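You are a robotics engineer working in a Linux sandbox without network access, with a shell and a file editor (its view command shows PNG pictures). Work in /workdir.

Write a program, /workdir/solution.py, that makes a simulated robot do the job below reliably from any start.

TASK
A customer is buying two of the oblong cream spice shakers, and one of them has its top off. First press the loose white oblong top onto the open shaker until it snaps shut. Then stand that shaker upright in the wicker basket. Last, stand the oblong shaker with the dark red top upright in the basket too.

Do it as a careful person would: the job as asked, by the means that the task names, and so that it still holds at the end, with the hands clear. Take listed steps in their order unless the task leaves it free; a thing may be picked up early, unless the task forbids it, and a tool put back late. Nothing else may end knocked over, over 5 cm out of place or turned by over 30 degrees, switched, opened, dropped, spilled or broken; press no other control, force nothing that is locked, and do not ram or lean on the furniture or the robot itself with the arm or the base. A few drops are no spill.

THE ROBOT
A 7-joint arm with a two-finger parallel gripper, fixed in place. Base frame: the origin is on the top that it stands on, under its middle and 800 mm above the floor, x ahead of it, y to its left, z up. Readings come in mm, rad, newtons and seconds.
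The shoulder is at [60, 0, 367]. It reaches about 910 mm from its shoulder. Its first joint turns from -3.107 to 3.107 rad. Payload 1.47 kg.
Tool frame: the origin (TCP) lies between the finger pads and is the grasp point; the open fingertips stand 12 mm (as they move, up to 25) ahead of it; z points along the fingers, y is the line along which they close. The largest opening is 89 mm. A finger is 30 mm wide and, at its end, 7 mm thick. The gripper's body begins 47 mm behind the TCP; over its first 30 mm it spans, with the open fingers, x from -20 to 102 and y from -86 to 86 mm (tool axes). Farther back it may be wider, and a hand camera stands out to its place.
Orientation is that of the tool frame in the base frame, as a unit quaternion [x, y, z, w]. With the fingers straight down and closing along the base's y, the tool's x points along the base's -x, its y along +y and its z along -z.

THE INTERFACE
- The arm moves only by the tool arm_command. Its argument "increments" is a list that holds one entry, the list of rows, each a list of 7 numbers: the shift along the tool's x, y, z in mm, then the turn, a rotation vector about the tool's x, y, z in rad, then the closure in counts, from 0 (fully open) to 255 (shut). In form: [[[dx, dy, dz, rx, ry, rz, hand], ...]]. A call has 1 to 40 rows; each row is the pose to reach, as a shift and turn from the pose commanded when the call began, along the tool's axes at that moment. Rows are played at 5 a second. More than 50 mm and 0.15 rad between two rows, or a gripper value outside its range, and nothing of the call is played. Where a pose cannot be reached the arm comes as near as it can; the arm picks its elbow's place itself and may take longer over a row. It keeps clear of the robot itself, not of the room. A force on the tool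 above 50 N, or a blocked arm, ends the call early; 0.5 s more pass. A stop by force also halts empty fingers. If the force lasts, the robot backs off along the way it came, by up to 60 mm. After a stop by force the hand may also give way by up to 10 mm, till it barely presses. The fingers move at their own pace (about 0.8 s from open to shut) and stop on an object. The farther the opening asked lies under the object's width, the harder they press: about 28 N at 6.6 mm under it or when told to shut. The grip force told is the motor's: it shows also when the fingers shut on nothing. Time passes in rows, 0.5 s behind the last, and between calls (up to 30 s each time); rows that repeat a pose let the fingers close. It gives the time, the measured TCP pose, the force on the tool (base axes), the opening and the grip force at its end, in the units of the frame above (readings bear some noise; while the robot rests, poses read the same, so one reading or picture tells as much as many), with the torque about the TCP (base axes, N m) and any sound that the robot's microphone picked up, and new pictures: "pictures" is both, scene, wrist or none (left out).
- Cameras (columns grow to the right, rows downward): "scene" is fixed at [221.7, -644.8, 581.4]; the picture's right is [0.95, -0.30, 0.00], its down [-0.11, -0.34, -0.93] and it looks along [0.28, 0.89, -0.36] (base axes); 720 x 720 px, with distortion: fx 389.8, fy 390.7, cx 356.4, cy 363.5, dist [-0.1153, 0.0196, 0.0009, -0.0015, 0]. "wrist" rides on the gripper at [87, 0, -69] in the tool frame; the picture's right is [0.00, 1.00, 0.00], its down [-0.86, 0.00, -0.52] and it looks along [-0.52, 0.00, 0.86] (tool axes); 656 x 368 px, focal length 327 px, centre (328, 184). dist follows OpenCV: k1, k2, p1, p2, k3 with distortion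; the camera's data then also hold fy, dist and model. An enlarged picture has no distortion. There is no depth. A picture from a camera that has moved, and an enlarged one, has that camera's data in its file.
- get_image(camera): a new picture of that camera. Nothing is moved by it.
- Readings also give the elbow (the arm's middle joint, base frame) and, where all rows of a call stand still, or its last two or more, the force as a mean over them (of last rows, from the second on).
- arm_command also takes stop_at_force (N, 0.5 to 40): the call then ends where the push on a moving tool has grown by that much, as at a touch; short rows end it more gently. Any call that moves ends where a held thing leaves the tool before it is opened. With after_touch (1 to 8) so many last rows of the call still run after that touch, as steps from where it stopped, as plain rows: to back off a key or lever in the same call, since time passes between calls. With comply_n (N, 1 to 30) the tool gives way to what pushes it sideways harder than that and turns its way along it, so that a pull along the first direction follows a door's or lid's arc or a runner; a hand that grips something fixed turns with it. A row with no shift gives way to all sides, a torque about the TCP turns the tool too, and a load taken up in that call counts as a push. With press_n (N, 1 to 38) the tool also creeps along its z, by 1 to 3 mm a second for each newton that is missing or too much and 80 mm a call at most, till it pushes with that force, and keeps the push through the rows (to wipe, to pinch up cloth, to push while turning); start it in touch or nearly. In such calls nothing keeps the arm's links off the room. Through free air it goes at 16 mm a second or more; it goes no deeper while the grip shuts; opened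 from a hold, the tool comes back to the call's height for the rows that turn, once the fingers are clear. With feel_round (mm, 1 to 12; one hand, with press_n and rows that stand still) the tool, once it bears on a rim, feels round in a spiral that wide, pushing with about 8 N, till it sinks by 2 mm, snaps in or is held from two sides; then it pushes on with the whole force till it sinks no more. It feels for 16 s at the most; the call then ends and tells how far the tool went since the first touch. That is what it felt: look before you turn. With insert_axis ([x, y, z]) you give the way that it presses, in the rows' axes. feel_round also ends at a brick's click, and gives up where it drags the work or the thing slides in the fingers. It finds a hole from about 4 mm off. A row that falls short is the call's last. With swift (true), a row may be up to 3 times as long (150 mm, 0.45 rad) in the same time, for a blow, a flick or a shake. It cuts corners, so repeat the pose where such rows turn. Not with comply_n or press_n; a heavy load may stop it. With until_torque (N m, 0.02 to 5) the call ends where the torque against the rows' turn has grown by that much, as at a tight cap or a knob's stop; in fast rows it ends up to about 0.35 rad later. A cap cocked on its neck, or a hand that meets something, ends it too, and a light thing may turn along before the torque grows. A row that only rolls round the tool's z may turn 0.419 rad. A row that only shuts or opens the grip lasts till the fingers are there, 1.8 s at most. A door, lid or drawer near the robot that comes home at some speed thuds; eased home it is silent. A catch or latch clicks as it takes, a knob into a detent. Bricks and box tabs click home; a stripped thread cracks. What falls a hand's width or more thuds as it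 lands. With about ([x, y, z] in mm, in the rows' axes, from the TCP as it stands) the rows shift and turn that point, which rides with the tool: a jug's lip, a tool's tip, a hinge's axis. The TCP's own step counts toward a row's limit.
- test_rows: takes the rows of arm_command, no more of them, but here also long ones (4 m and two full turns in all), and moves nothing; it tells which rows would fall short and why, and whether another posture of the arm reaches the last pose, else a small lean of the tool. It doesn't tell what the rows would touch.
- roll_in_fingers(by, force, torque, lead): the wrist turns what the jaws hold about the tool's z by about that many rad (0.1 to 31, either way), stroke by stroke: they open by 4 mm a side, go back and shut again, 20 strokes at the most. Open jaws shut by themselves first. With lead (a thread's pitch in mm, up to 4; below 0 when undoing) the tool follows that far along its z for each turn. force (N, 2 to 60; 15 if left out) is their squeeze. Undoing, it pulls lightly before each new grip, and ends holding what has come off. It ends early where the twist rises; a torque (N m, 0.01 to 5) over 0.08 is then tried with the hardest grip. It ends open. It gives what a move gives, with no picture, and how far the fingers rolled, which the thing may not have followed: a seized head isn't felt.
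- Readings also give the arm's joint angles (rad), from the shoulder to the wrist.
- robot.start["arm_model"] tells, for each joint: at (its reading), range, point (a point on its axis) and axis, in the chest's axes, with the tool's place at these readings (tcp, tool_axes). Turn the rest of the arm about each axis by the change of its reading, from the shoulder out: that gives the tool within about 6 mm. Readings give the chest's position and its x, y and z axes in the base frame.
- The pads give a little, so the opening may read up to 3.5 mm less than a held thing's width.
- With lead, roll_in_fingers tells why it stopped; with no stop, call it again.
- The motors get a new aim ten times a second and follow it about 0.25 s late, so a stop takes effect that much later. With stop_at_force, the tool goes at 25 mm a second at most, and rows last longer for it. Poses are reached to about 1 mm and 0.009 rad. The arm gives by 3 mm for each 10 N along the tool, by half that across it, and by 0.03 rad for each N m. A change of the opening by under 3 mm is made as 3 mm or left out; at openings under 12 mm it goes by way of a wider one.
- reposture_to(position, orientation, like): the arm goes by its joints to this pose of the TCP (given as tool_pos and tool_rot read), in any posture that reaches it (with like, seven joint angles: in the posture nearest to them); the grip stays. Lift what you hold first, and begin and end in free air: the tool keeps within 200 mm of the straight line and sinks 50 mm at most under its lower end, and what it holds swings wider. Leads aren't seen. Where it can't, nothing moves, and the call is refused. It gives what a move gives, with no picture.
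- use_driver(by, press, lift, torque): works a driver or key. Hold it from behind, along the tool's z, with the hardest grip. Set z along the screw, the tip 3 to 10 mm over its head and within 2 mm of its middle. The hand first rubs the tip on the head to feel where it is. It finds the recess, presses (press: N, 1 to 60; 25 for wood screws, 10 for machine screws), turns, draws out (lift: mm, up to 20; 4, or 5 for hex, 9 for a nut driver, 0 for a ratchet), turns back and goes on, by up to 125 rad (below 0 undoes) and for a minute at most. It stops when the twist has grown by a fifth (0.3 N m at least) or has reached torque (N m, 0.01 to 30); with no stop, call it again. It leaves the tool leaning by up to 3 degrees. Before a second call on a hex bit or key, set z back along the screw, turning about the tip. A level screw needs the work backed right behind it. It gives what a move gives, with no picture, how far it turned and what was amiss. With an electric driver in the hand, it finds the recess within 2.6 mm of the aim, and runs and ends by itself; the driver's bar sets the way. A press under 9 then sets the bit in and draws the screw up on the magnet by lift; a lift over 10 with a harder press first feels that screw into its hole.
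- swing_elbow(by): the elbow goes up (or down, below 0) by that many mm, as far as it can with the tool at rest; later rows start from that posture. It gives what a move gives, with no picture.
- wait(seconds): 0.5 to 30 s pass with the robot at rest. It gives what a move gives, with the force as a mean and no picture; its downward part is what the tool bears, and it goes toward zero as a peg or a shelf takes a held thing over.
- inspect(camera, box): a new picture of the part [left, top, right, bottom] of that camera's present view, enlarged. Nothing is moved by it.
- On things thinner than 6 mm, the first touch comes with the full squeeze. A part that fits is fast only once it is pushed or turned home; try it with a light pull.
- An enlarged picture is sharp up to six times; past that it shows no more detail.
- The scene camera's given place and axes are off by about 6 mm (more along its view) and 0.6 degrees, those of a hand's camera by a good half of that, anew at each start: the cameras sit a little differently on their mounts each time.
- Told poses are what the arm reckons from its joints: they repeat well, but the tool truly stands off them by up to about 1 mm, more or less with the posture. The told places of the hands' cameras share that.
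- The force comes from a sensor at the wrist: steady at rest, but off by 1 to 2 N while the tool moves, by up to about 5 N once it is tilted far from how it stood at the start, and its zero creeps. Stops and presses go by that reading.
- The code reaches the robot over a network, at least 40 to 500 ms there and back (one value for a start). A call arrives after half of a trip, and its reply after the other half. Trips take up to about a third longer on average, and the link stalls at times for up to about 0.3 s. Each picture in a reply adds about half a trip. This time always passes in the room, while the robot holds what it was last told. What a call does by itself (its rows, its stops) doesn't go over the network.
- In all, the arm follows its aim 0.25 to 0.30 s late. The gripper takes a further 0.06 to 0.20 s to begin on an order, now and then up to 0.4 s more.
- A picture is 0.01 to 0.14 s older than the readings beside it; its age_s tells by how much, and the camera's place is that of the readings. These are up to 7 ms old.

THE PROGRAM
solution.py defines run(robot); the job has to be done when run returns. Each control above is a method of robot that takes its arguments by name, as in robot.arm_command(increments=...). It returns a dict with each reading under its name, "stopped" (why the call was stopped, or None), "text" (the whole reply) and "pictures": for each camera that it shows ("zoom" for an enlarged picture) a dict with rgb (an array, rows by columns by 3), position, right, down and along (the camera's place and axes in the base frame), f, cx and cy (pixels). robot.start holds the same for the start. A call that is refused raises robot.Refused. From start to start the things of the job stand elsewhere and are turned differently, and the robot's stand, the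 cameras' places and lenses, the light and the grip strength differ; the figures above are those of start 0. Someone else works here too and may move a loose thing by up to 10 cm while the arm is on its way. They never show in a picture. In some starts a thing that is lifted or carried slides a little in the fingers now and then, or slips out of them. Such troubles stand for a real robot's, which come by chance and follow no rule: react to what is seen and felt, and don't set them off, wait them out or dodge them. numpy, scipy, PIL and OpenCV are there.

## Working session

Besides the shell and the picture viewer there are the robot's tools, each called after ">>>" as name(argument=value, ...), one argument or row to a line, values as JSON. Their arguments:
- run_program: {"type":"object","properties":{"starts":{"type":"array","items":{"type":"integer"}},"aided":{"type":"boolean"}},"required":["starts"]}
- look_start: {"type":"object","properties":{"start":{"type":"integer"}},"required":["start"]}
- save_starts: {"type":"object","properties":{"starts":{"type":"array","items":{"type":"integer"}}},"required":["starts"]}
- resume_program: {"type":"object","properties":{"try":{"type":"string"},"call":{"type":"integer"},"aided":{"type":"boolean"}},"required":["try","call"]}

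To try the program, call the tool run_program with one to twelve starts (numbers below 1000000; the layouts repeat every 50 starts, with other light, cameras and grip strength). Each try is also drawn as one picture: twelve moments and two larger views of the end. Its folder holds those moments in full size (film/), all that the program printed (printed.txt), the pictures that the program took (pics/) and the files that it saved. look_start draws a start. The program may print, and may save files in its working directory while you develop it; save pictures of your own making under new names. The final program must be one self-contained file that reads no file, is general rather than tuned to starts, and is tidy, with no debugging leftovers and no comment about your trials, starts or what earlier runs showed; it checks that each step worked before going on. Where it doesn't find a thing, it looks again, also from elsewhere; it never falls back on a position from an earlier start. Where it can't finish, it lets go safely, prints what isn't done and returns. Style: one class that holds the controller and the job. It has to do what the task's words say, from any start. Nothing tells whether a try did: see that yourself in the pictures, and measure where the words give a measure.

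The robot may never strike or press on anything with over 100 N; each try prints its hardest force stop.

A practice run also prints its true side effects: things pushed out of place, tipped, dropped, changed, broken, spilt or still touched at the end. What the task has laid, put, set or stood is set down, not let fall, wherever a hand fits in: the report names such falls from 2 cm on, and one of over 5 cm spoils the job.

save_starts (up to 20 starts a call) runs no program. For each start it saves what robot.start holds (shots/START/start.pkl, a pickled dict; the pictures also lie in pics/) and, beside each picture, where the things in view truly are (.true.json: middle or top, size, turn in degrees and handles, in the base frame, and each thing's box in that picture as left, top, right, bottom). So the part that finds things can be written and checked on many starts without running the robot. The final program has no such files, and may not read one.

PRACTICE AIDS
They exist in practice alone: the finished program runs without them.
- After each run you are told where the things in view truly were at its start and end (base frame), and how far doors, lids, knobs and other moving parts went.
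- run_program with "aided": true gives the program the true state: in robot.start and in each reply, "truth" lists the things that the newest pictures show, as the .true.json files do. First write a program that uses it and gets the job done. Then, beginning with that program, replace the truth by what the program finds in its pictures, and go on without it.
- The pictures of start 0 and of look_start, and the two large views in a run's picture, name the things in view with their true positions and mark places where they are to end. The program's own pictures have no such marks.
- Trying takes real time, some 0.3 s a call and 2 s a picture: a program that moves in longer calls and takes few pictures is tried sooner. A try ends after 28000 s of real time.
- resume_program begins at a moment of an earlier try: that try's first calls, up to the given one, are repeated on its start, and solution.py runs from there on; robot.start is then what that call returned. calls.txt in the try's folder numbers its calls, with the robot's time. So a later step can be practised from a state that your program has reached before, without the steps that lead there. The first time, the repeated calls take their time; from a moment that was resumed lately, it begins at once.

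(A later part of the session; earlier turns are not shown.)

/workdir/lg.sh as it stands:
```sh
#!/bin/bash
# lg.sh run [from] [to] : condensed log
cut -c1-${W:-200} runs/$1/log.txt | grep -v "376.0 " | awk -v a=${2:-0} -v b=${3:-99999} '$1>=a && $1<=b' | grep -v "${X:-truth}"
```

```bash
cd /workdir && X=zzzz W=200 ./lg.sh 018_start60 50 60 | grep -v "^.*!! \|choose_site"; echo; X=zzzz W=190 ./lg.sh 018_start64 72 100 | grep "fit\|truth\|= pick\|= aim"|sed 's/BK=[^;]*;//'; X=zzzz W=220 ./lg.sh 018_start64 160 172 | grep -v "^.*!! \|choose_site"; c=$(ls runs/018_start64/v*.pkl | sed 's/.*v\([0-9]*\).pkl/\1/' | tr '\n' ' '); echo $c | cut -c1-200
```

```text
  52   91.7       *  {'stop_at_force': 6} tcp [755.1, -55.2, 29.9] F [0.5, -0.3, 0.4] w 70.9 
  52   91.7       feel_table
  53   94.2         *  {'stop_at_force': 3} tcp [755.6, -54.9, 18.1] F [0.8, -0.4, 0.8] w 70.9 stopped in row 9: the force on the tool changed by as much as was asked; the commanded pos
  54   95.1        = feel_table True 
  54   95.1        table_height -0.12
  56   97.8      = pick {kind=top, pose=[756.7 -55.8 24.6 1.46 0.00], lean=0.00, width=47.00, room=40.00, opening=71.00, offset=[0.37 0.58 24.4], yaw=0, square=True, cost=-1.92} 
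  56   97.8   seat_top
  56   97.8     aim_top
  56   97.8       travel [656.8 -12.2 161.4 1.01 0.00]
  57  100.0         *   tcp [755.0, -56.0, 161.3] F [0.6, -0.4, 0.2] w 34.9 stopped in row 6: the held thing left the tool; the commanded pose is now the measured one
  57  100.0 let_go
  59  103.2 survey

  72  133.1        = pick {kind=top, pose=[839.7 19.5 21.8 -0.00 0.35], lean=0.35, width=78, room=40.00, opening=89.00, offset=[-7.7 0.13 20.8], yaw=1.57, square=False, cost=0.55} 
  81  147.8           truth SH=[727.0, -84.0, 30.0] -75.0deg;  TOP=[759.0, 42.0, 8.0] -90.0deg
  81  147.8         fit top [758.5 42.3 0.00 1.58] -> [759.1 41.9 0.00 1.57] 89.9deg q=0.99
  84  154.4         truth SH=[727.0, -84.0, 30.0] -75.0deg;  TOP=[759.0, 42.0, 8.0] -90.0deg
  84  154.4       fit top [759.1 41.9 0.00 1.57] -> [760.2 41.8 0.00 1.57] 89.7deg q=0.96
  95  170.3      = pick {kind=top, pose=[759.1 41.9 24.6 1.57 0.00], lean=0.00, width=47.00, room=40.00, opening=71.00, offset=[0.05 0.83 24.1], yaw=0, square=True, cost=-1.92} 
  98  179.3         truth SH=[727.0, -84.0, 30.0] -75.0deg;  TOP=[716.0, -40.0, 144.0] 109.0deg
  98  179.3       fit open [727.0 -83.9 0.00 1.84] -> [727.1 -83.5 0.00 1.84] 105.2deg q=0.99
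  98  179.3       fit top [715.1 -40.1 136.2 -1.30] -> [716.0 -40.0 136.2 -1.24] -71.0deg q=0.52
  98  179.3      = aim_top [727.9 -83.2 76.1 -1.31 0.00] 
 160  260.3     *  {'stop_at_force': 3} tcp [733.0, -81.8, 82.9] F [-0.6, 0.1, 0.6] w 47.2 stopped in row 7: the force on the tool changed by as much as was asked; the commanded pos
 167  268.8     *  {'stop_at_force': 3} tcp [729.6, -83.1, 82.7] F [-0.4, 0.3, 1.1] w 47.2 stopped in row 8: the force on the tool changed by as much as was asked; the commanded pos
 168  270.0 let_go
 168  270.0   put_down {place=[758.5 42.3 0.00], pose=[757.6 42.3 24.1 1.57 0.00], cost=0.12, enclosed=False}
 168  270.0     travel [757.6 42.3 38.1 1.57 0.00]
 170  277.4       *   tcp [757.5, 42.9, 99.3] F [-0.4, -0.1, 0.1] w 34.7 stopped in row 24: the held thing left the tool; the commanded pose is now the measured on
 170  277.4 let_go
 172  281.3 survey
005 007 009 011 013 015 017 019 021 024 026 029 040 042 044 046 048 050 052 054 056 059 061 064 081 084 098 116 136 153 175 177 179 181 183 185 187 189 191 194 196 199 218 221 234 248 269 287 313 315 
```

```bash
cd /workdir && wc -l job.py && sed -n 1,420p job.py
```

```text
953 job.py
"""Snap the white top onto the open shaker, then stand that shaker and the red-topped one in the basket.

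Lengths are in mm and angles in rad. A thing's pose is (x, y, z of its foot, yaw of its long axis).
The hand's pose is (x, y, z, heading, lean): its camera side faces the heading, and the lean tips
the fingers from straight down toward the heading.
"""
from types import SimpleNamespace as Record

import cv2
import numpy as np
from scipy.ndimage import distance_transform_edt
from scipy.optimize import least_squares, minimize
from scipy.spatial.transform import Rotation

SHOULDER = np.array([60.0, 0.0, 367.0])
CAMERA = np.array([87.0, 0.0, -69.0])
UP = np.array([0.0, 0.0, 1.0])
RISE = np.array([0.0, 0.0, 1.0, 0.0, 0.0])
LOOK_DOWN = 0.545  # the lean at which the hand camera looks straight down
FULL_OPENING = 89.0
SURVEY_HEIGHT = 376.0
SURVEY_STEP = 0.35
CELL = 2.0  # of the maps of the table
SEAT = 52.0  # height of the top's lower edge where it sits loosely on the shaker
BASKET_FLOOR = 7.0
ATTEMPTS = 6

# layers: (height, half length, half width) of rounded oblongs, the widest first; power: their squareness;
# cue: what sets the thing off from the table; levels: the heights at which it is searched for;
# hollow: half sizes of an inner edge; sure: the rating from which a find counts.
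SHAPES = {
    'open': Record(name='open shaker', layers=((60, 32.1, 19.6), (1, 29.2, 17.8)), power=3.9, cue='pale',
                   levels=(15, 35, 55), hollow=(24, 12), sure=0.4),
    'top': Record(name='white top', layers=((11, 39, 23.5), (0.5, 39, 23.5), (15, 37.3, 22.5)), power=3.8,
                  cue='pale', levels=(4, 11), hollow=None, sure=0.62),
    'white': Record(name='white-topped shaker', layers=((62, 39, 23.5), (51.5, 39, 23.5), (66, 37.3, 22.5)),
                    power=3.8, cue='pale', levels=(56, 66), hollow=None, sure=0.55),
    'red': Record(name='red-topped shaker', layers=((61, 49.8, 23.5), (51.5, 49.8, 23.5), (66, 47.3, 22.1)),
                  power=3.9, cue='red', levels=(56, 66), hollow=None, sure=0.5),
    'basket': Record(name='basket', layers=((79, 131, 106.5),), power=2.0, cue='dark',
                     levels=(79,), hollow=None, sure=0.4),
}


# ---------------------------------------------------------------- geometry

def wrap(angle, period=2 * np.pi):
    return (angle + period / 2) % period - period / 2


def spin(angle):
    c, s = np.cos(angle), np.sin(angle)
    return np.array([[c, -s, 0], [s, c, 0], [0, 0, 1]])


def bearing(point):
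    return np.arctan2(point[..., 1], point[..., 0] - SHOULDER[0])


def radius(point):
    return np.hypot(point[..., 1], point[..., 0] - SHOULDER[0])


def tool_axes(heading, lean):
    c, s = np.cos(lean), np.sin(lean)
    return spin(heading) @ np.array([[c, 0, s], [0, -1, 0], [s, 0, -c]])


def reachable(tcp, heading, lean):
    """Whether the wrist lies within the arm's span and the last joint has room."""
    along = tool_axes(heading, lean)[:, 2]
    wrist = tcp - 247 * along - SHOULDER
    ahead = wrist @ along
    span = np.hypot(ahead, np.linalg.norm(wrist - ahead[..., None] * along, axis=-1) - 76)
    return (span <= 641) & (span >= 125) & (np.abs(wrap(heading - bearing(tcp))) < 1.8)


def drawn_in(pose):
    """The pose, moved toward the robot if it lies beyond the arm's span."""
    pose = np.array(pose, float)
    while radius(pose) > 550 and not reachable(pose[:3], pose[3], pose[4]):
        pose[:3] -= 3 * spin(bearing(pose))[:, 0]
    return pose


def path(start, goal, step):
    """Hand poses up to the goal; the hand turns by way of facing outward, and long ways go round the robot."""
    start, goal = np.array(start, float), np.array(goal, float)
    for pose in (start, goal):
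        pose[3] = bearing(pose) + wrap(pose[3] - bearing(pose))
    change = goal - start
    length = np.linalg.norm(change[:3])
    long_way = np.linalg.norm(change[:2]) > 150
    sweep = bearing(goal) - bearing(start)
    if long_way:
        length = max(length, np.linalg.norm([radius(goal) - radius(start), change[2],
                                             sweep * max(radius(goal), radius(start))]))
    count = int(np.ceil(max(length / step, np.hypot(*change[3:]) / 0.12, 1)))
    share = np.arange(1, count + 1) / count
    poses = start + share[:, None] * change
    if long_way:
        reach = radius(start) + share * (radius(goal) - radius(start))
        angle = bearing(start) + share * sweep
        poses[:, 0], poses[:, 1] = SHOULDER[0] + reach * np.cos(angle), reach * np.sin(angle)
    return poses


def fingertip(opening):
    """How far the fingertips stand ahead of the TCP; they swing forward as they close."""
    return np.sqrt(55 ** 2 - (opening / 2 - 9) ** 2) - 30


def block(xs, ys, zs):
    """Points on the faces of a box."""
    axes = [np.linspace(low, high, int(np.ceil((high - low) / 13)) + 1) for low, high in (xs, ys, zs)]
    points = np.stack(np.meshgrid(*axes), -1).reshape(-1, 3)
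    return points[((points == points.min(0)) | (points == points.max(0))).any(1)]


def hand_points(opening):
    """The hand's outer shape in tool axes: fingers and their links, body, camera, cable box and wrist."""
    half, tip = opening / 2, fingertip(opening)
    finger = np.vstack([block((-15, 15), (half, half + 8), (tip - 18, tip)),
                        block((-15, 15), (half, half + 16), (tip - 42, tip - 18)),
                        block((-18, 18), (half, half + 40), (-80, tip - 46))])
    return np.vstack([finger, finger * [1, -1, 1], block((-20, 102), (-46, 46), (-80, -47)),
                      block((-75, 40), (-36, 36), (-135, -77)), block((-45, 45), (-36, 36), (-200, -135))])


def oblong(length, width, power, count):
    """Evenly spaced points on a rounded oblong of these half sizes, and their outward normals."""
    angle = np.linspace(0, 2 * np.pi, 721)
    unit = np.c_[np.cos(angle), np.sin(angle)]
    unit /= (np.abs(unit) ** power).sum(1, keepdims=True) ** (1 / power)
    arc = np.r_[0, np.cumsum(np.linalg.norm(np.diff(unit * [length, width], axis=0), axis=1))]
    stops = (np.arange(count) + 0.5) / count * arc[-1]
    unit = np.c_[np.interp(stops, arc, unit[:, 0]), np.interp(stops, arc, unit[:, 1]), np.zeros(count)]
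    normals = np.sign(unit) * np.abs(unit) ** (power - 1) / [length, width, 1]
    return unit * [length, width, 0], normals / np.linalg.norm(normals, axis=1, keepdims=True)


def footprint(kind, margin):
    _, length, width = SHAPES[kind].layers[0]
    return oblong(length + margin, width + margin, SHAPES[kind].power, 36)[0]


def silhouette(kind, eye):
    """The points of a thing that form its outline as seen from the eye, and their normals, in its own axes."""
    shape = SHAPES[kind]
    _, length, width = shape.layers[0]
    points, normals = oblong(length, width, shape.power, 72)
    stack = np.array([points * [a / length, b / width, 0] + z * UP for z, a, b in shape.layers])
    spread = ((stack - eye) * normals).sum(-1) / (eye[2] - stack[..., 2])
    return stack[spread.argmax(0), np.arange(len(points))], normals


# ---------------------------------------------------------------- pictures

def blur(image, sigma):
    return cv2.GaussianBlur(image, (2 * int(2.5 * sigma) + 1,) * 2, sigma)


def disc(size):
    return cv2.getStructuringElement(cv2.MORPH_ELLIPSE, (2 * int(size / CELL) + 1,) * 2)


def project(view, points):
    local = (points - view.eye) @ view.axes.T
    return view.centre + view.f * local[..., :2] / np.maximum(local[..., 2:], 1)


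def sample(image, pixels):
    """The image's values at an array (rows, columns, 2) of pixels; NaN outside."""
    return cv2.remap(image, pixels.astype(np.float32), None, cv2.INTER_LINEAR, borderValue=np.nan)


def cues(rgb):
    """Maps in which the things stand out from the wood, in sun and shade alike."""
    r, g, b = np.log(rgb.astype(np.float32) + 6).transpose(2, 0, 1)
    grey = (r + g + b) / 3
    detail = blur(grey, 0.9) - blur(grey, 4)
    gloom = np.maximum(np.median(g) - 0.55 - g, 0)
    return {'pale': blur(2 * b - 1.5 * r - 2.5 * gloom, 0.8), 'red': blur(2 * (r - g), 0.8),
            'dark': blur(-b, 1.5), 'grain': detail / np.sqrt(blur(detail ** 2, 5) + 0.012 ** 2)}


def find_edges(view, kind, pose, reach):
    """Look across the expected outline, up to reach either way, for the steepest fall of the thing's cue."""
    turn = spin(pose[3])
    points, normals = silhouette(kind, (view.eye - pose[:3]) @ turn)
    placed = pose[:3] + points @ turn.T
    pixels = project(view, placed)
    tangent = project(view, placed + np.cross(UP, normals) @ turn.T) - pixels
    across = tangent[:, ::-1] * [-1, 1] / np.maximum(np.linalg.norm(tangent, axis=1, keepdims=True), 1e-6)
    span = np.clip(reach * view.f / np.linalg.norm(placed.mean(0) - view.eye), 2.5, 40)
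    steps = np.arange(-int(2 * span) - 3, int(2 * span) + 4) / 2
    profile = sample(view.cues[SHAPES[kind].cue], pixels[:, None] + steps[:, None] * across[:, None])
    fall, steps = profile[:, :-4] - profile[:, 4:], steps[2:-2]
    seen = np.isfinite(fall[:, np.abs(steps) <= 2.5]).all(1)
    fall = np.nan_to_num(fall)
    best = (fall * (1 - 0.5 * (steps / span) ** 2))[:, 1:-1].argmax(1) + 1
    before, peak, after = (fall[np.arange(len(best)), best + k] for k in (-1, 0, 1))
    offset = steps[best] + np.clip((after - before) / np.maximum(4 * (2 * peak - before - after), 1e-6), -0.5, 0.5)
    return Record(view=view, points=points, pixels=pixels + offset[:, None] * across, across=across,
                  seen=seen, weight=np.clip(peak / 0.22, 0, 1) * seen)


def fit(kind, views, pose, reaches=(8, 4, 2)):
    """Fit a thing's outline to the views. Returns its pose and the share of the outline that lies on an edge."""
    coarse = 2.5 if kind == 'basket' else 1.0
    pose = np.array(pose, float)

    def misses(change):
        place, turn = pose[:3] + [change[0], change[1], 0], spin(pose[3] + change[2] / 40)
        gaps = [((project(e.view, place + e.points @ turn.T) - e.pixels) * e.across).sum(1) for e in edges]
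        return (np.concatenate(gaps) + change[3]) / coarse

    for reach in reaches:
        edges = [find_edges(view, kind, pose, reach * coarse) for view in views]
        edges = [e for e in edges if e.seen.mean() > 0.25]
        if not edges:
            return pose, 0.0
        weight = np.concatenate([e.weight for e in edges])
        # The fourth unknown is how much fatter the picture's blur makes the outline.
        change = least_squares(lambda c: np.r_[misses(c) * weight, c[:3] * 0.03, np.full(6, 0.4 * c[3])],
                               np.zeros(4), loss='soft_l1' if reach > 5 else 'cauchy', f_scale=0.8, max_nfev=20).x
        on_edge = weight * np.exp(-0.5 * (misses(change) / 1.3) ** 2)
        pose = pose + [change[0], change[1], 0, change[2] / 40]
    return pose, on_edge.sum() / sum(e.seen.sum() for e in edges)


class ShakerJob:
    """The controller, with what it knows of the table, and the job."""

    def __init__(self, robot):
        self.robot = robot
        self.closure = 0.0
        self.held = None
        self.snapped = False
        self.mount = Record(shift=np.zeros(3), turn=np.zeros(3), zoom=1.0, known=False)
        self.table_height = 0.0
        self.columns = [0.0, SURVEY_STEP, -SURVEY_STEP]
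        self.things = {}
        self.runners_up = {}
        self.heights = None
        self.read(robot.start)

    # ------------------------------------------------------------ the job

    def run(self):
        steps = [('press the white top onto the open shaker', self.close_shaker),
                 ('stand the white-topped shaker in the basket', lambda: self.stand_in_basket('white')),
                 ('stand the red-topped shaker in the basket', lambda: self.stand_in_basket('red'))]
        while steps and self.attempt(steps[0][1]):
            steps.pop(0)
        try:
            self.let_go()
        except (RuntimeError, self.robot.Refused) as trouble:
            print('Could not withdraw:', trouble)
        print('Not done: ' + '; '.join(text for text, _ in steps) if steps else 'Done.')

    def attempt(self, step):
        """Try a step; after any trouble put down what is held, look the table over and try again."""
        troubled = False
        for _ in range(ATTEMPTS):
            try:
                if troubled or self.heights is None:
                    self.let_go()
                    self.survey()
                step()
                return True
            except (RuntimeError, self.robot.Refused) as trouble:
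                print('Trouble:', trouble)
                troubled = True
        return False

    def close_shaker(self):
        if self.snapped:
            return
        if 'white' not in self.things:
            self.locate('top')
            self.locate('open')
            if not self.shaker_may_stay():
                self.bring_near('open')
            self.take_top()
            self.seat_top()
        self.press_top()

    def shaker_may_stay(self):
        """Whether the open shaker can be worked on from straight above and leaves room to fetch the top."""
        shaker = self.things['open']
        room = self.room_from_above('open', shaker[None, :3], shaker[3], self.obstacles('open'))[0]
        return room > 3 and self.cost_of_top() < 2.0

    def bring_near(self, kind):
        """Move a thing to a free place that the hand can reach from straight above."""
        self.pick(kind)
        self.put_down(self.choose_site(self.held))
        self.locate(kind)

    def take_top(self):
        """Take the top across its width, where it can't swing in the fingers."""
        for _ in range(3):
            if self.choose_grasp('top').square:
                break
            self.bring_near('top')
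        if not self.pick('top').square:
            raise RuntimeError('no square hold on the white top')

    def seat_top(self):
        """Lower the held top onto the rim until it sinks into its seat; a higher touch means that it missed."""
        for nudges in (((0, 0), (0, 0)), ((0, 0), (0, 0.9), (0, -0.9)), ((1.8, 0), (-1.8, 0)), ((0, 1.7), (0, -1.7))):
            seat = self.aim_top()
            self.move(np.r_[seat[:2], self.pose[2], seat[3:]])
            for along, across in nudges:
                goal = seat + np.r_[spin(seat[3]) @ [along, across, 0], 0, 0]
                self.settle(goal + 12 * RISE)
                self.move(self.pose - (self.pose[2] - seat[2] + 3) * RISE, step=1.5, touch=3)
                if self.pose[2] < seat[2] + 1.8:
                    self.things['white'] = self.things.pop('open')
                    self.release()
                    del self.things['top']
                    return
                self.move(self.pose + 6 * RISE)
        raise RuntimeError('the top does not sink onto the rim')

    def aim_top(self):
        """Measure the rim and the held top in one picture. Returns the hand's pose that joins them."""
        rim, grasp = self.things['open'], self.held
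        for _ in range(3):
            heading = bearing(rim) + wrap(rim[3] - bearing(rim), np.pi)
            seat = np.r_[rim[:3] + SEAT * UP - tool_axes(heading, grasp.lean) @ grasp.offset, heading, grasp.lean]
            back = np.r_[spin(heading) @ [-46, 0, 85], 0, 0]
            self.travel(seat + back)
            view = self.look(mask_load=False)
            expected, rim = rim, self.confirm('open', view)
            top = np.r_[self.tcp + self.tool @ grasp.offset, self.pose[3] + grasp.yaw]
            found, quality = fit('top', [view], top)
            if quality > 0.6:
                top = found
                grasp.offset, grasp.yaw = (top[:3] - self.tcp) @ self.tool, wrap(top[3] - self.pose[3], np.pi)
            if np.linalg.norm(rim[:2] - expected[:2]) < 5:
                break
        turn = wrap(rim[3] - top[3], np.pi)
        return np.r_[rim[:3] + SEAT * UP + spin(turn) @ (self.tcp - top[:3]), self.pose[3] + turn, grasp.lean]

    def press_top(self):
        """Press on the middle of the seated top with the shut fingertips, harder and harder, until it snaps."""
        shaker = self.things['white']
        heading = bearing(shaker) + wrap(shaker[3] - bearing(shaker), np.pi)
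        self.travel([shaker[0], shaker[1], 150, heading, 0])
        shaker = self.confirm('white', self.look())
        on_top = np.r_[shaker[:2], SEAT + 15 + fingertip(0), heading, 0]
        self.grip(0)
        self.settle(on_top + 14 * RISE)
        self.move(on_top - 5 * RISE, step=2, touch=3)
        if abs(self.pose[2] - on_top[2]) < 3.2:
            for force in (14, 22, 30, 38, 38):
                if not self.snapped:
                    self.command([[0] * 6 + [self.closure]] * 6, press_n=force, comply_n=2)
            for force in (12, 2):
                self.command([[0] * 6 + [self.closure]] * 5, press_n=force, comply_n=2)
        self.move(self.pose + 50 * RISE, step=10, exact=False)
        self.grip(FULL_OPENING)
        if not self.snapped:
            self.things['top'] = self.confirm('white', self.look()) + [0, 0, SEAT, 0]
            self.things['open'] = self.things.pop('white')
            self.bring_near('top')
            raise RuntimeError('the top did not snap shut')

    def stand_in_basket(self, kind):
        self.locate('basket')
        self.locate(kind)
        if not self.in_basket(kind):
            self.pick(kind)
            self.put_down(self.site_in_basket())
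            self.locate('basket')
            self.locate(kind)
            if not self.in_basket(kind):
                raise RuntimeError(f'the {SHAPES[kind].name} does not stand in the basket')

    def in_basket(self, kind):
        basket = self.things['basket']
        along, across, _ = (self.things[kind] - basket)[:3] @ spin(basket[3])
        return np.hypot(along / 100, across / 80) < 1

    def site_in_basket(self):
        """Carry the held shaker over a free half of the basket, and see that the basket is still there."""
        site = self.free_half()
        self.travel(site.pose + 95 * RISE)
        if fit('basket', [self.look()], self.things['basket'], (2,))[1] < 0.47:
            self.move(drawn_in(site.pose + 240 * RISE + np.r_[spin(site.pose[3]) @ [70, 0, 0], 0, 0]), step=25)
            rating, self.things['basket'] = self.search('basket', [self.look()])[0]
            if rating < 0.2:
                raise RuntimeError('the basket is not where it was')
            site = self.free_half()
            self.travel(site.pose + 95 * RISE)
        return site

    def free_half(self):
        """The site for the held shaker: crosswise in the basket's half that lies farther from the other shaker."""
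        grasp, basket = self.held, self.things['basket']
        halves = [basket[:3] + side * spin(basket[3])[:, 0] + BASKET_FLOOR * UP for side in (-42, 42)]
        other = self.things.get('red' if grasp.kind == 'white' else 'white', SHOULDER)
        place = max(halves, key=lambda half: np.linalg.norm(half[:2] - other[:2]))
        heading = bearing(place) + wrap(basket[3] + np.pi / 2 - grasp.yaw - bearing(place), np.pi)
        pose = np.r_[place - tool_axes(heading, grasp.lean) @ grasp.offset, heading, grasp.lean]
        return Record(place=place, pose=pose, enclosed=True)

    # ------------------------------------------------------------ handling

    def pick(self, kind):
        """Grip a thing, after a last look at it from just in front of the grasp."""
        for _ in range(3):
            grasp, planned = self.choose_grasp(kind), self.things[kind]
            along = np.r_[tool_axes(*grasp.pose[3:])[:, 2], 0, 0]
            self.travel(drawn_in(grasp.pose - 75 * along))
            change = self.confirm(kind, self.look()) - planned
            if np.linalg.norm(change[:2]) < 4 and abs(change[3]) < 0.1:
                break
```

```bash
cd /workdir && sed -n 420,800p job.py
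```

```text
                break
        else:
            raise RuntimeError(f'the {SHAPES[kind].name} does not stay in place')
        goal = grasp.pose + [change[0], change[1], 0, change[3], 0]
        self.grip(grasp.opening)
        self.settle(goal - 30 * along, 1.0)
        if kind == 'top' and planned[2] == 0:
            blocked = self.move(goal - 6 * along, step=5, touch=6) or not self.feel_table()
        else:
            blocked = self.move(goal, step=5, touch=6)
        if not blocked:
            self.settle(goal, 0.7)
            self.grip(grasp.width - 12)
        if blocked or not -5 < self.width - grasp.width < 7:
            self.grip(grasp.opening)
            self.move(self.pose - 50 * along, step=15, exact=False)
            raise RuntimeError(f'missed the {SHAPES[kind].name}')
        grasp.offset = (self.things[kind][:3] - self.tcp) @ self.tool
        self.held = grasp
        return grasp

    def feel_table(self):
        """Touch the table with the fingertips and count heights from there. Returns whether it was the table."""
        expected = fingertip(self.width) * np.cos(self.pose[4]) + 15 * np.sin(self.pose[4])
        touched = self.move(self.pose + (expected - 8 - self.pose[2]) * RISE, step=2, touch=3)
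        error = self.pose[2] - expected
        if not touched or error > 7:
            return False
        self.table_height += error
        self.move(self.pose + 4 * RISE, exact=False)
        return True

    def put_down(self, site):
        """Carry the held thing to the site, lower it until it bears, and let go."""
        if not site.enclosed:
            self.travel(site.pose + 14 * RISE)
        above = self.pose
        blocked = site.enclosed and self.move(site.pose + 14 * RISE, step=5, touch=4)
        if blocked or not self.move(site.pose - 10 * RISE, step=2, touch=3):
            self.move(above, step=15)
            cv2.circle(self.free, tuple(map(int, self.cells(site.place)[::-1])), int(30 / CELL), 0, -1)
            raise RuntimeError('found no floor to set the load on')
        self.things[self.held.kind] = np.r_[site.place, self.pose[3] + self.held.yaw]
        self.release()

    def release(self):
        opening, self.held = min(self.held.width + 15, FULL_OPENING), None
        self.grip(opening)
        self.move(self.pose - np.r_[22 * self.tool[:, 2], 0, 0], step=8, exact=False)
        self.move(drawn_in(self.pose + 55 * RISE), step=25, exact=False)
        self.grip(FULL_OPENING)

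    def let_go(self):
        """Set down whatever is held and take the open hand up, clear of everything."""
        if self.held:
            self.put_down(self.choose_site(self.held))
        if self.pose[2] < 200:
            self.move(drawn_in(self.pose + (210 - self.pose[2]) * RISE), step=25, exact=False)
        self.grip(FULL_OPENING)

    # ------------------------------------------------------------ planning

    def obstacles(self, *without):
        """Heights on the table, a little widened, with the job's things where they now stand."""
        heights = self.heights.copy()
        for kind, pose in self.things.items():
            if kind not in without:
                layer = np.zeros_like(heights)
                self.paint(layer, kind, pose, 1, pose[2] + max(SHAPES[kind].layers)[0] + 3 * (kind == 'basket'))
                heights = np.maximum(heights, layer)
        return cv2.dilate(heights, disc(6))

    def clearance(self, heights, places, points):
        """For each place, how far the points, shifted there, stay above whatever stands on the table."""
        points = points[points[:, 2] + places[:, 2].min() < heights.max() + 40]
        shifted = places[:, None] + points
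        below = heights[self.cells(shifted)]
        return np.where(below > 0, shifted[..., 2] - below, 40).min(1, initial=40)

    def grasp_pose(self, kind, place, heading, lean, width, depth=0):
        """Where the TCP goes: the open shaker's rim lies depth down the pads; tops are taken by their skirts."""
        axes = tool_axes(heading, lean)
        if kind == 'open':
            return place + 59 * UP - depth * axes[:, 2] - 0.6 * max(depth - 4, 0) * axes[:, 0]
        lowest = 1.5 if kind == 'top' else 47
        return place + (lowest + fingertip(width) * np.cos(lean) + 15 * np.sin(lean)) * UP

    def choose_grasp(self, kind):
        """The most upright grasp within reach that keeps the hand off the thing's neighbours."""
        if kind not in self.things:
            raise RuntimeError(f'the {SHAPES[kind].name} is not in sight')
        pose = self.things[kind]
        heights = self.obstacles(kind, 'open' if pose[2] >= SEAT else None)
        _, length, width = SHAPES[kind].layers[0]
        sides = [(0, 2 * width), (np.pi / 2, 2 * length)] if kind in ('open', 'top') else [(0, 2 * width)]
        skews = {'open': (0, 0.15, -0.15, 0.3, -0.3), 'top': (0, 0.15, -0.15)}.get(kind, (0,))
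        options = []
        for side, size, flip, skew in ((*s, f, k) for s in sides for f in (0, np.pi) for k in skews):
            heading, opening = wrap(pose[3] + side + flip + skew), min(size + 24, FULL_OPENING)
            hand = hand_points(opening)
            for lean in np.radians(np.arange(0, 58, 2.5)):
                for depth in (3, 7, 11, 15) if kind == 'open' else (0,):
                    tcp = self.grasp_pose(kind, pose[:3], heading, lean, size, depth)
                    if not reachable(tcp, heading, lean):
                        continue
                    axes = tool_axes(heading, lean)
                    room = self.clearance(heights, tcp - np.outer([0, 30, 60], axes[:, 2]), hand @ axes.T).min()
                    square = side == 0 and skew == 0 and lean < 0.1 and room > 0
                    cost = (lean + 0.13 * side + 3 * abs(skew) + depth / 25 + 0.05 * abs(wrap(heading - bearing(tcp)))
                            + 0.06 * max(12 - room, 0) - 2 * (square and kind == 'top'))
                    options.append(Record(kind=kind, pose=np.r_[tcp, heading, lean], lean=lean, width=size, room=room,
                                          opening=opening, offset=(pose[:3] - tcp) @ axes, yaw=side, square=square,
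                                          cost=cost))
        if not options:
            raise RuntimeError(f'the {SHAPES[kind].name} is out of reach')
        return min(options, key=lambda option: option.cost)

    def room_from_above(self, kind, places, yaw, heights):
        """The clearance of an upright grip across the thing's width, with some reach to spare."""
        best = np.full(len(places), -100.0)
        for heading in (yaw, yaw + np.pi):
            tcps = self.grasp_pose('top' if kind == 'top' else 'white', places, heading, 0, 47)
            usable = reachable(tcps, heading, 0) & (radius(tcps) < 704) & (np.cos(heading - bearing(tcps)) > -0.05)
            room = self.clearance(heights, tcps, hand_points(77) @ tool_axes(heading, 0).T)
            best = np.maximum(best, np.where(usable, room, -100))
        return best

    def cost_of_top(self):
        """How hard it is, as things stand, to get a square hold on the top."""
        grasp = self.choose_grasp('top')
        return grasp.cost + (0 if grasp.square else min((site.cost for site in self.sites(grasp)), default=9))

    def choose_site(self, grasp):
        """The best place for a thing; the open shaker is also to stay out of the top's way."""
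        sites = self.sites(grasp)
        if not sites:
            raise RuntimeError('no free place on the table')
        if grasp.kind == 'open' and 'top' in self.things:
            stood = self.things['open']
            for site in sites:
                self.things['open'] = np.r_[site.place, site.pose[3] + grasp.yaw]
                site.cost += self.cost_of_top()
            self.things['open'] = stood
        return min(sites, key=lambda site: site.cost)

    def sites(self, grasp):
        """Some free places on the table where the hand can set a thing down and then take it from above."""
        kind, heights = grasp.kind, self.obstacles(grasp.kind)
        free = (self.free > 0) & (heights == 0)
        elbow_room = distance_transform_edt(free) * CELL
        places = np.argwhere(((elbow_room > 24) & (self.inland > 48))[::4, ::4]) * 4 * CELL + self.origin
        places = np.c_[places, np.zeros(len(places))][(radius(places) > 270) & (radius(places) < 704)]
        cells = self.cells(places)
        base_cost = (np.linalg.norm(places[:, :2] - grasp.pose[:2], axis=1) / 300
                     + cv2.dilate(self.litter, disc(28))[cells]
                     + np.maximum(70 - self.inland[cells], 0) / 60 + np.maximum(45 - elbow_room[cells], 0) / 50)
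        hand = hand_points(min(grasp.width + 17, FULL_OPENING))
        headings = np.arange(24) * np.pi / 12
        costs = np.full((len(headings), len(places)), np.inf)
        for cost, heading in zip(costs, headings):
            axes, yaw = tool_axes(heading, grasp.lean), heading + grasp.yaw
            tcps = places - axes @ grasp.offset
            usable = (reachable(tcps, heading, grasp.lean) & (radius(tcps - 200 * axes[:, 2]) > 230)
                      & free[self.cells(places[:, None] + footprint(kind, 2) @ spin(yaw).T)].all(1))
            if usable.any():
                room = np.minimum(self.clearance(heights, tcps[usable], hand @ axes.T),
                                  self.room_from_above(kind, places[usable], yaw, heights))
                cost[usable] = (base_cost[usable] + 0.25 * np.maximum(10 - room, 0)
                                + 0.15 * abs(wrap(heading - grasp.pose[3])))
        sites = []
        while len(sites) < 8 and np.isfinite(costs).any():
            turn, index = np.unravel_index(costs.argmin(), costs.shape)
            place, heading = places[index], headings[turn]
            pose = np.r_[place - tool_axes(heading, grasp.lean) @ grasp.offset, heading, grasp.lean]
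            lift = self.level(grasp.pose, pose, grasp, heights) - pose[2]
            sites.append(Record(place=place, pose=pose, cost=costs[turn, index] + lift / 120, enclosed=False))
            costs[:, np.linalg.norm(places - place, axis=1) < 40] = np.inf
        return sites

    def level(self, start, goal, load, heights):
        """The lowest height of the TCP at which the hand and its load pass from start to goal."""
        points = hand_points(load.width if load else FULL_OPENING)
        lowest = 150
        if load:
            bottom = np.vstack([footprint(load.kind, 6), footprint(load.kind, -10)]) @ spin(load.yaw).T
            points = np.vstack([points, load.offset + bottom @ tool_axes(0, load.lean)])
            lowest = 14 - (tool_axes(0, load.lean) @ load.offset)[2]
        for pose in path(start, goal, 12):
            placed = points @ tool_axes(*pose[3:]).T + [pose[0], pose[1], 0]
            below = heights[self.cells(placed)]
            lowest = np.max(below + (14 if load else 35) - placed[:, 2], where=below > 0, initial=lowest)
        return min(lowest, SURVEY_HEIGHT)

    # ------------------------------------------------------------ seeing

    def look(self, mask_load=True):
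        """A picture from the resting hand, with the fingers and the load blanked out."""
        picture = self.command([[0] * 6 + [self.closure]] * 2, pictures='wrist')['pictures']['wrist']
        view = Record(picture=picture, tcp=self.tcp, tool=self.tool, cues=cues(picture['rgb']))
        self.place_camera(view)
        half, tip = self.width / 2, fingertip(self.width)
        finger = np.array([(x, half + y, z) for x in (-16, 16)
                           for y, z in ((-0.7, tip + 1), (9, tip + 1), (-0.7, -45), (32, -45))])
        solids = [finger, finger * [1, -1, 1]]
        if self.held and mask_load:
            ring = footprint(self.held.kind, 4) @ spin(self.held.yaw).T
            solids.append(self.held.offset + np.vstack([ring, ring + 70 * UP]) @ tool_axes(0, self.held.lean))
        hidden = np.zeros(picture['rgb'].shape[:2], np.uint8)
        for solid in solids:
            outline = cv2.convexHull(project(view, self.tcp + solid @ self.tool.T).astype(np.int32))
            cv2.fillConvexPoly(hidden, outline, 1)
        if not self.mount.known:
            hidden = cv2.dilate(hidden, np.ones((31, 31), np.uint8))
        for cue in view.cues.values():
            cue[hidden > 0] = np.nan
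        return view

    def place_camera(self, view):
        """Give a view the camera's place, corrected for how the camera sits on its mount."""
        picture = view.picture
        turn = Rotation.from_rotvec(view.tool @ self.mount.turn).as_matrix()
        view.eye = np.array(picture['position']) + view.tool @ self.mount.shift - self.table_height * UP
        view.axes = np.array([picture['right'], picture['down'], picture['along']]) @ turn.T
        view.f = picture['f'] * self.mount.zoom
        view.centre = np.array([picture['cx'], picture['cy']]) - 0.5

    def calibrate(self, views):
        """Find the camera's shift from the finger pads, and its turn from how the views of the table match."""
        def mismatch(change):
            self.mount.turn, self.mount.zoom = change[:3] * 0.005, 1 + change[3] * 0.005
            for view in views:
                self.place_camera(view)
            agreement, pairs = self.agreement(views, 0, coarse=2)
            return -agreement.sum() / max(pairs.sum(), 1) + 0.0005 * change @ change

        grey = np.mean([np.log(view.picture['rgb'].astype(np.float32) + 6).mean(2) for view in views], 0)
        change = np.zeros(4)
        self.match_pads(views, grey, 1.0, 14)
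        for size in (1.0, 0.3):
            change = minimize(mismatch, change, method='Nelder-Mead', options={
                'initial_simplex': change + size * np.eye(5, 4, -1), 'xatol': 0.05, 'fatol': 1e-3}).x
            mismatch(change)
            self.match_pads(views, grey, 0.4, 7)
        self.match_pads(views, grey, 0.1, 6)
        self.mount.known = True

    def match_pads(self, views, grey, step, count):
        """Shift the camera, on a grid, to where the open pads' tips and back edges lie on the edges seen."""
        camera = Record(eye=np.mean([(view.eye - view.tcp) @ view.tool for view in views], 0), f=views[0].f,
                        axes=np.mean([view.axes @ view.tool for view in views], 0), centre=views[0].centre)
        edge = [((x, y, 11), (0, 0, 1)) for y in (-44.45, 44.45) for x in np.linspace(-11, 11, 14)]
        edge += [((-14.2, y, z), (-1, 0, 0)) for y in (-44.45, 44.45) for z in np.linspace(-11, 8, 14)]
        points, outward = np.array(edge).transpose(1, 0, 2)
        grid = np.arange(-count, count + 1) * step
        shifts = np.stack(np.meshgrid(grid, grid, grid), -1).reshape(-1, 3)
        gap, grey = max(2 * step, 0.8), blur(grey, max(1.2 * step, 0.8))
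        outside, inside = (sample(grey, project(camera, points + s * outward - shifts[:, None])) for s in (gap, -gap))
        self.mount.shift = self.mount.shift + shifts[np.nan_to_num(np.tanh((outside - inside) / 0.8)).mean(1).argmax()]
        for view in views:
            self.place_camera(view)

    def survey(self):
        """Look the table over from above, farther and farther to the sides until all things are well in view."""
        self.grip(FULL_OPENING)
        if self.heights is None:
            self.unwind(0.0)
        views, waiting = [], sorted(self.columns)
        while waiting:
            for angle in waiting:
                for reach in sorted((320, 530, 730), reverse=bool(radius(self.pose) > 520)):
                    self.travel(np.r_[(SHOULDER + reach * spin(angle)[:, 0])[:2], SURVEY_HEIGHT, angle, LOOK_DOWN])
                    views.append(self.look())
            eyes = np.array([view.eye[:2] for view in views])
            self.origin = eyes.min(0) - 400
            self.size = ((eyes.max(0) + 400 - self.origin) / CELL).astype(int)
            self.heights = None
            self.calibrate(views)
            complete = self.find_things(views)
            low, high = min(self.columns), max(self.columns)
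            beyond = [(bearing(p) + 100 / radius(p) < low, bearing(p) - 100 / radius(p) > high)
                      for p in self.things.values()]
            right, left = np.any(beyond + [(False, False)], 0)
            if not (complete or right or left) and not (self.things and high - low > 1.3):
                right = left = True
            waiting = [a for a, wanted in ((low - SURVEY_STEP, right), (high + SURVEY_STEP, left))
                       if wanted and abs(a) < 2.2]
            self.columns += waiting
        self.map_table(views)

    def find_things(self, views):
        """Search the views for the things that the job still needs. Returns whether all were found."""
        self.things, self.runners_up = {}, {}

        def find(kind):
            rated = [(rating, pose) for rating, pose in self.search(kind, views) if all(
                other == 'basket' or np.linalg.norm((pose - taken)[:2]) > 35 for other, taken in self.things.items())]
            self.runners_up[kind] = [pose for rating, pose in rated if rating > 0.6 * SHAPES[kind].sure]
            if rated and rated[0][0] > SHAPES[kind].sure:
                self.things[kind] = self.runners_up[kind].pop(0)
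            return kind in self.things

        found = [find('basket'), find('red')]
        if self.snapped:
            return all(found + [find('white')])
        parts = [find('open'), find('top')]
        return all(found + [all(parts) or not any(parts) and find('white')])

    def search(self, kind, views):
        """The likeliest poses of a thing with their ratings, best first.

        At the thing's own height it shows in every view, so there the least of its cue keeps its shape.
        """
        shape = SHAPES[kind]
        _, length, width = shape.layers[0]
        least = np.mean([np.fmin.reduce([self.flatten(view, shape.cue, z) for view in views]) for z in shape.levels], 0)
        soft = 2.0 if kind == 'basket' else 0.9
        slope = np.nan_to_num(np.dstack(np.gradient(blur(least, soft))))
        slope = (slope / np.sqrt((slope ** 2).sum(2, keepdims=True) + (0.055 / soft) ** 2)).astype(np.float32)
        rings = [(length, width, -1)] + ([(*shape.hollow, 1)] if shape.hollow else [])
        half, yaws, scores = int(1.2 * length / CELL), np.arange(18) * np.pi / 18, []
        for yaw in yaws:
            kernel = np.zeros((2 * half + 1, 2 * half + 1, 2), np.float32)
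            for a, b, sign in rings:
                points, normals = (part @ spin(yaw)[:2].T for part in oblong(a, b, shape.power, 96))
                np.add.at(kernel, tuple(np.round(points / CELL).astype(int).T + half), sign * normals / 96 / len(rings))
            scores.append(sum(cv2.filter2D(slope[..., k], -1, kernel[..., k]) for k in (0, 1)))
        best, turns, rated = np.max(scores, 0), np.argmax(scores, 0), []
        for _ in range(5):
            cell = np.unravel_index(best.argmax(), best.shape)
            pose = np.r_[self.origin + CELL * np.array(cell), 0, yaws[turns[cell]]]
            pose[2] = self.ground(pose) if kind != 'basket' else 0
            pose, quality = fit(kind, views, pose, (6, 4, 2.5))
            rated.append((best[cell] * quality, pose))
            cv2.circle(best, (int(cell[1]), int(cell[0])), int(0.7 * length / CELL), 0, -1)
        return sorted(rated, key=lambda pair: -pair[0])

    def ground(self, pose):
        """The height of what a thing stands on at this place."""
        basket = self.things.get('basket')
        return BASKET_FLOOR if basket is not None and np.linalg.norm((pose - basket)[:2]) < 90 else 0.0

    def locate(self, kind):
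        """Measure a thing from above; if it isn't there, try the next likeliest places."""
        places = ([self.things.pop(kind)] if kind in self.things else []) + self.runners_up.pop(kind, [])[:2]
        for pose in places:
            self.things[kind] = pose
            distance = 400 if kind == 'basket' else 265
            for lean in LOOK_DOWN + np.arange(5) * (0.13 if radius(pose) > 600 else -0.13):
                axes = tool_axes(bearing(pose), lean)
                eye = pose[:3] + distance * (UP - np.tan(lean - LOOK_DOWN) * spin(bearing(pose))[:, 0])
                tcp = eye - axes @ CAMERA
                if reachable(tcp, bearing(pose), lean) and radius(tcp - 247 * axes[:, 2]) > 310:
                    break
            self.travel(drawn_in(np.r_[tcp, bearing(pose), lean]))
            self.things[kind], quality = fit(kind, [self.look()], pose, (12, 8, 4, 2))
            if quality > (0.5 if kind == 'basket' else 0.65):
                return
            del self.things[kind]
        raise RuntimeError(f'the {SHAPES[kind].name} is not in sight')

    def confirm(self, kind, view):
        pose, quality = fit(kind, [view], self.things[kind])
        if quality < 0.55:
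            raise RuntimeError(f'the {SHAPES[kind].name} is not where it was')
        self.things[kind] = pose
        return pose

    # ------------------------------------------------------------ the map of the table

    def cells(self, points):
        index = np.clip(np.round((points[..., :2] - self.origin) / CELL).astype(int), 0, self.size - 1)
        return index[..., 0], index[..., 1]

    def paint(self, image, kind, pose, margin, value):
        rows, columns = self.cells(pose[:3] + footprint(kind, margin) @ spin(pose[3]).T)
        cv2.fillPoly(image, [np.c_[columns, rows].astype(np.int32)], float(value))

    def flatten(self, view, cue, height, coarse=1):
        """A view's cue, laid onto the map at a height; NaN where it isn't seen."""
        lens = np.array([[view.f, 0, view.centre[0]], [0, view.f, view.centre[1]], [0, 0, 1]])
        plane = np.c_[[0, CELL * coarse, 0], [CELL * coarse, 0, 0], np.r_[self.origin, height] - view.eye]
```

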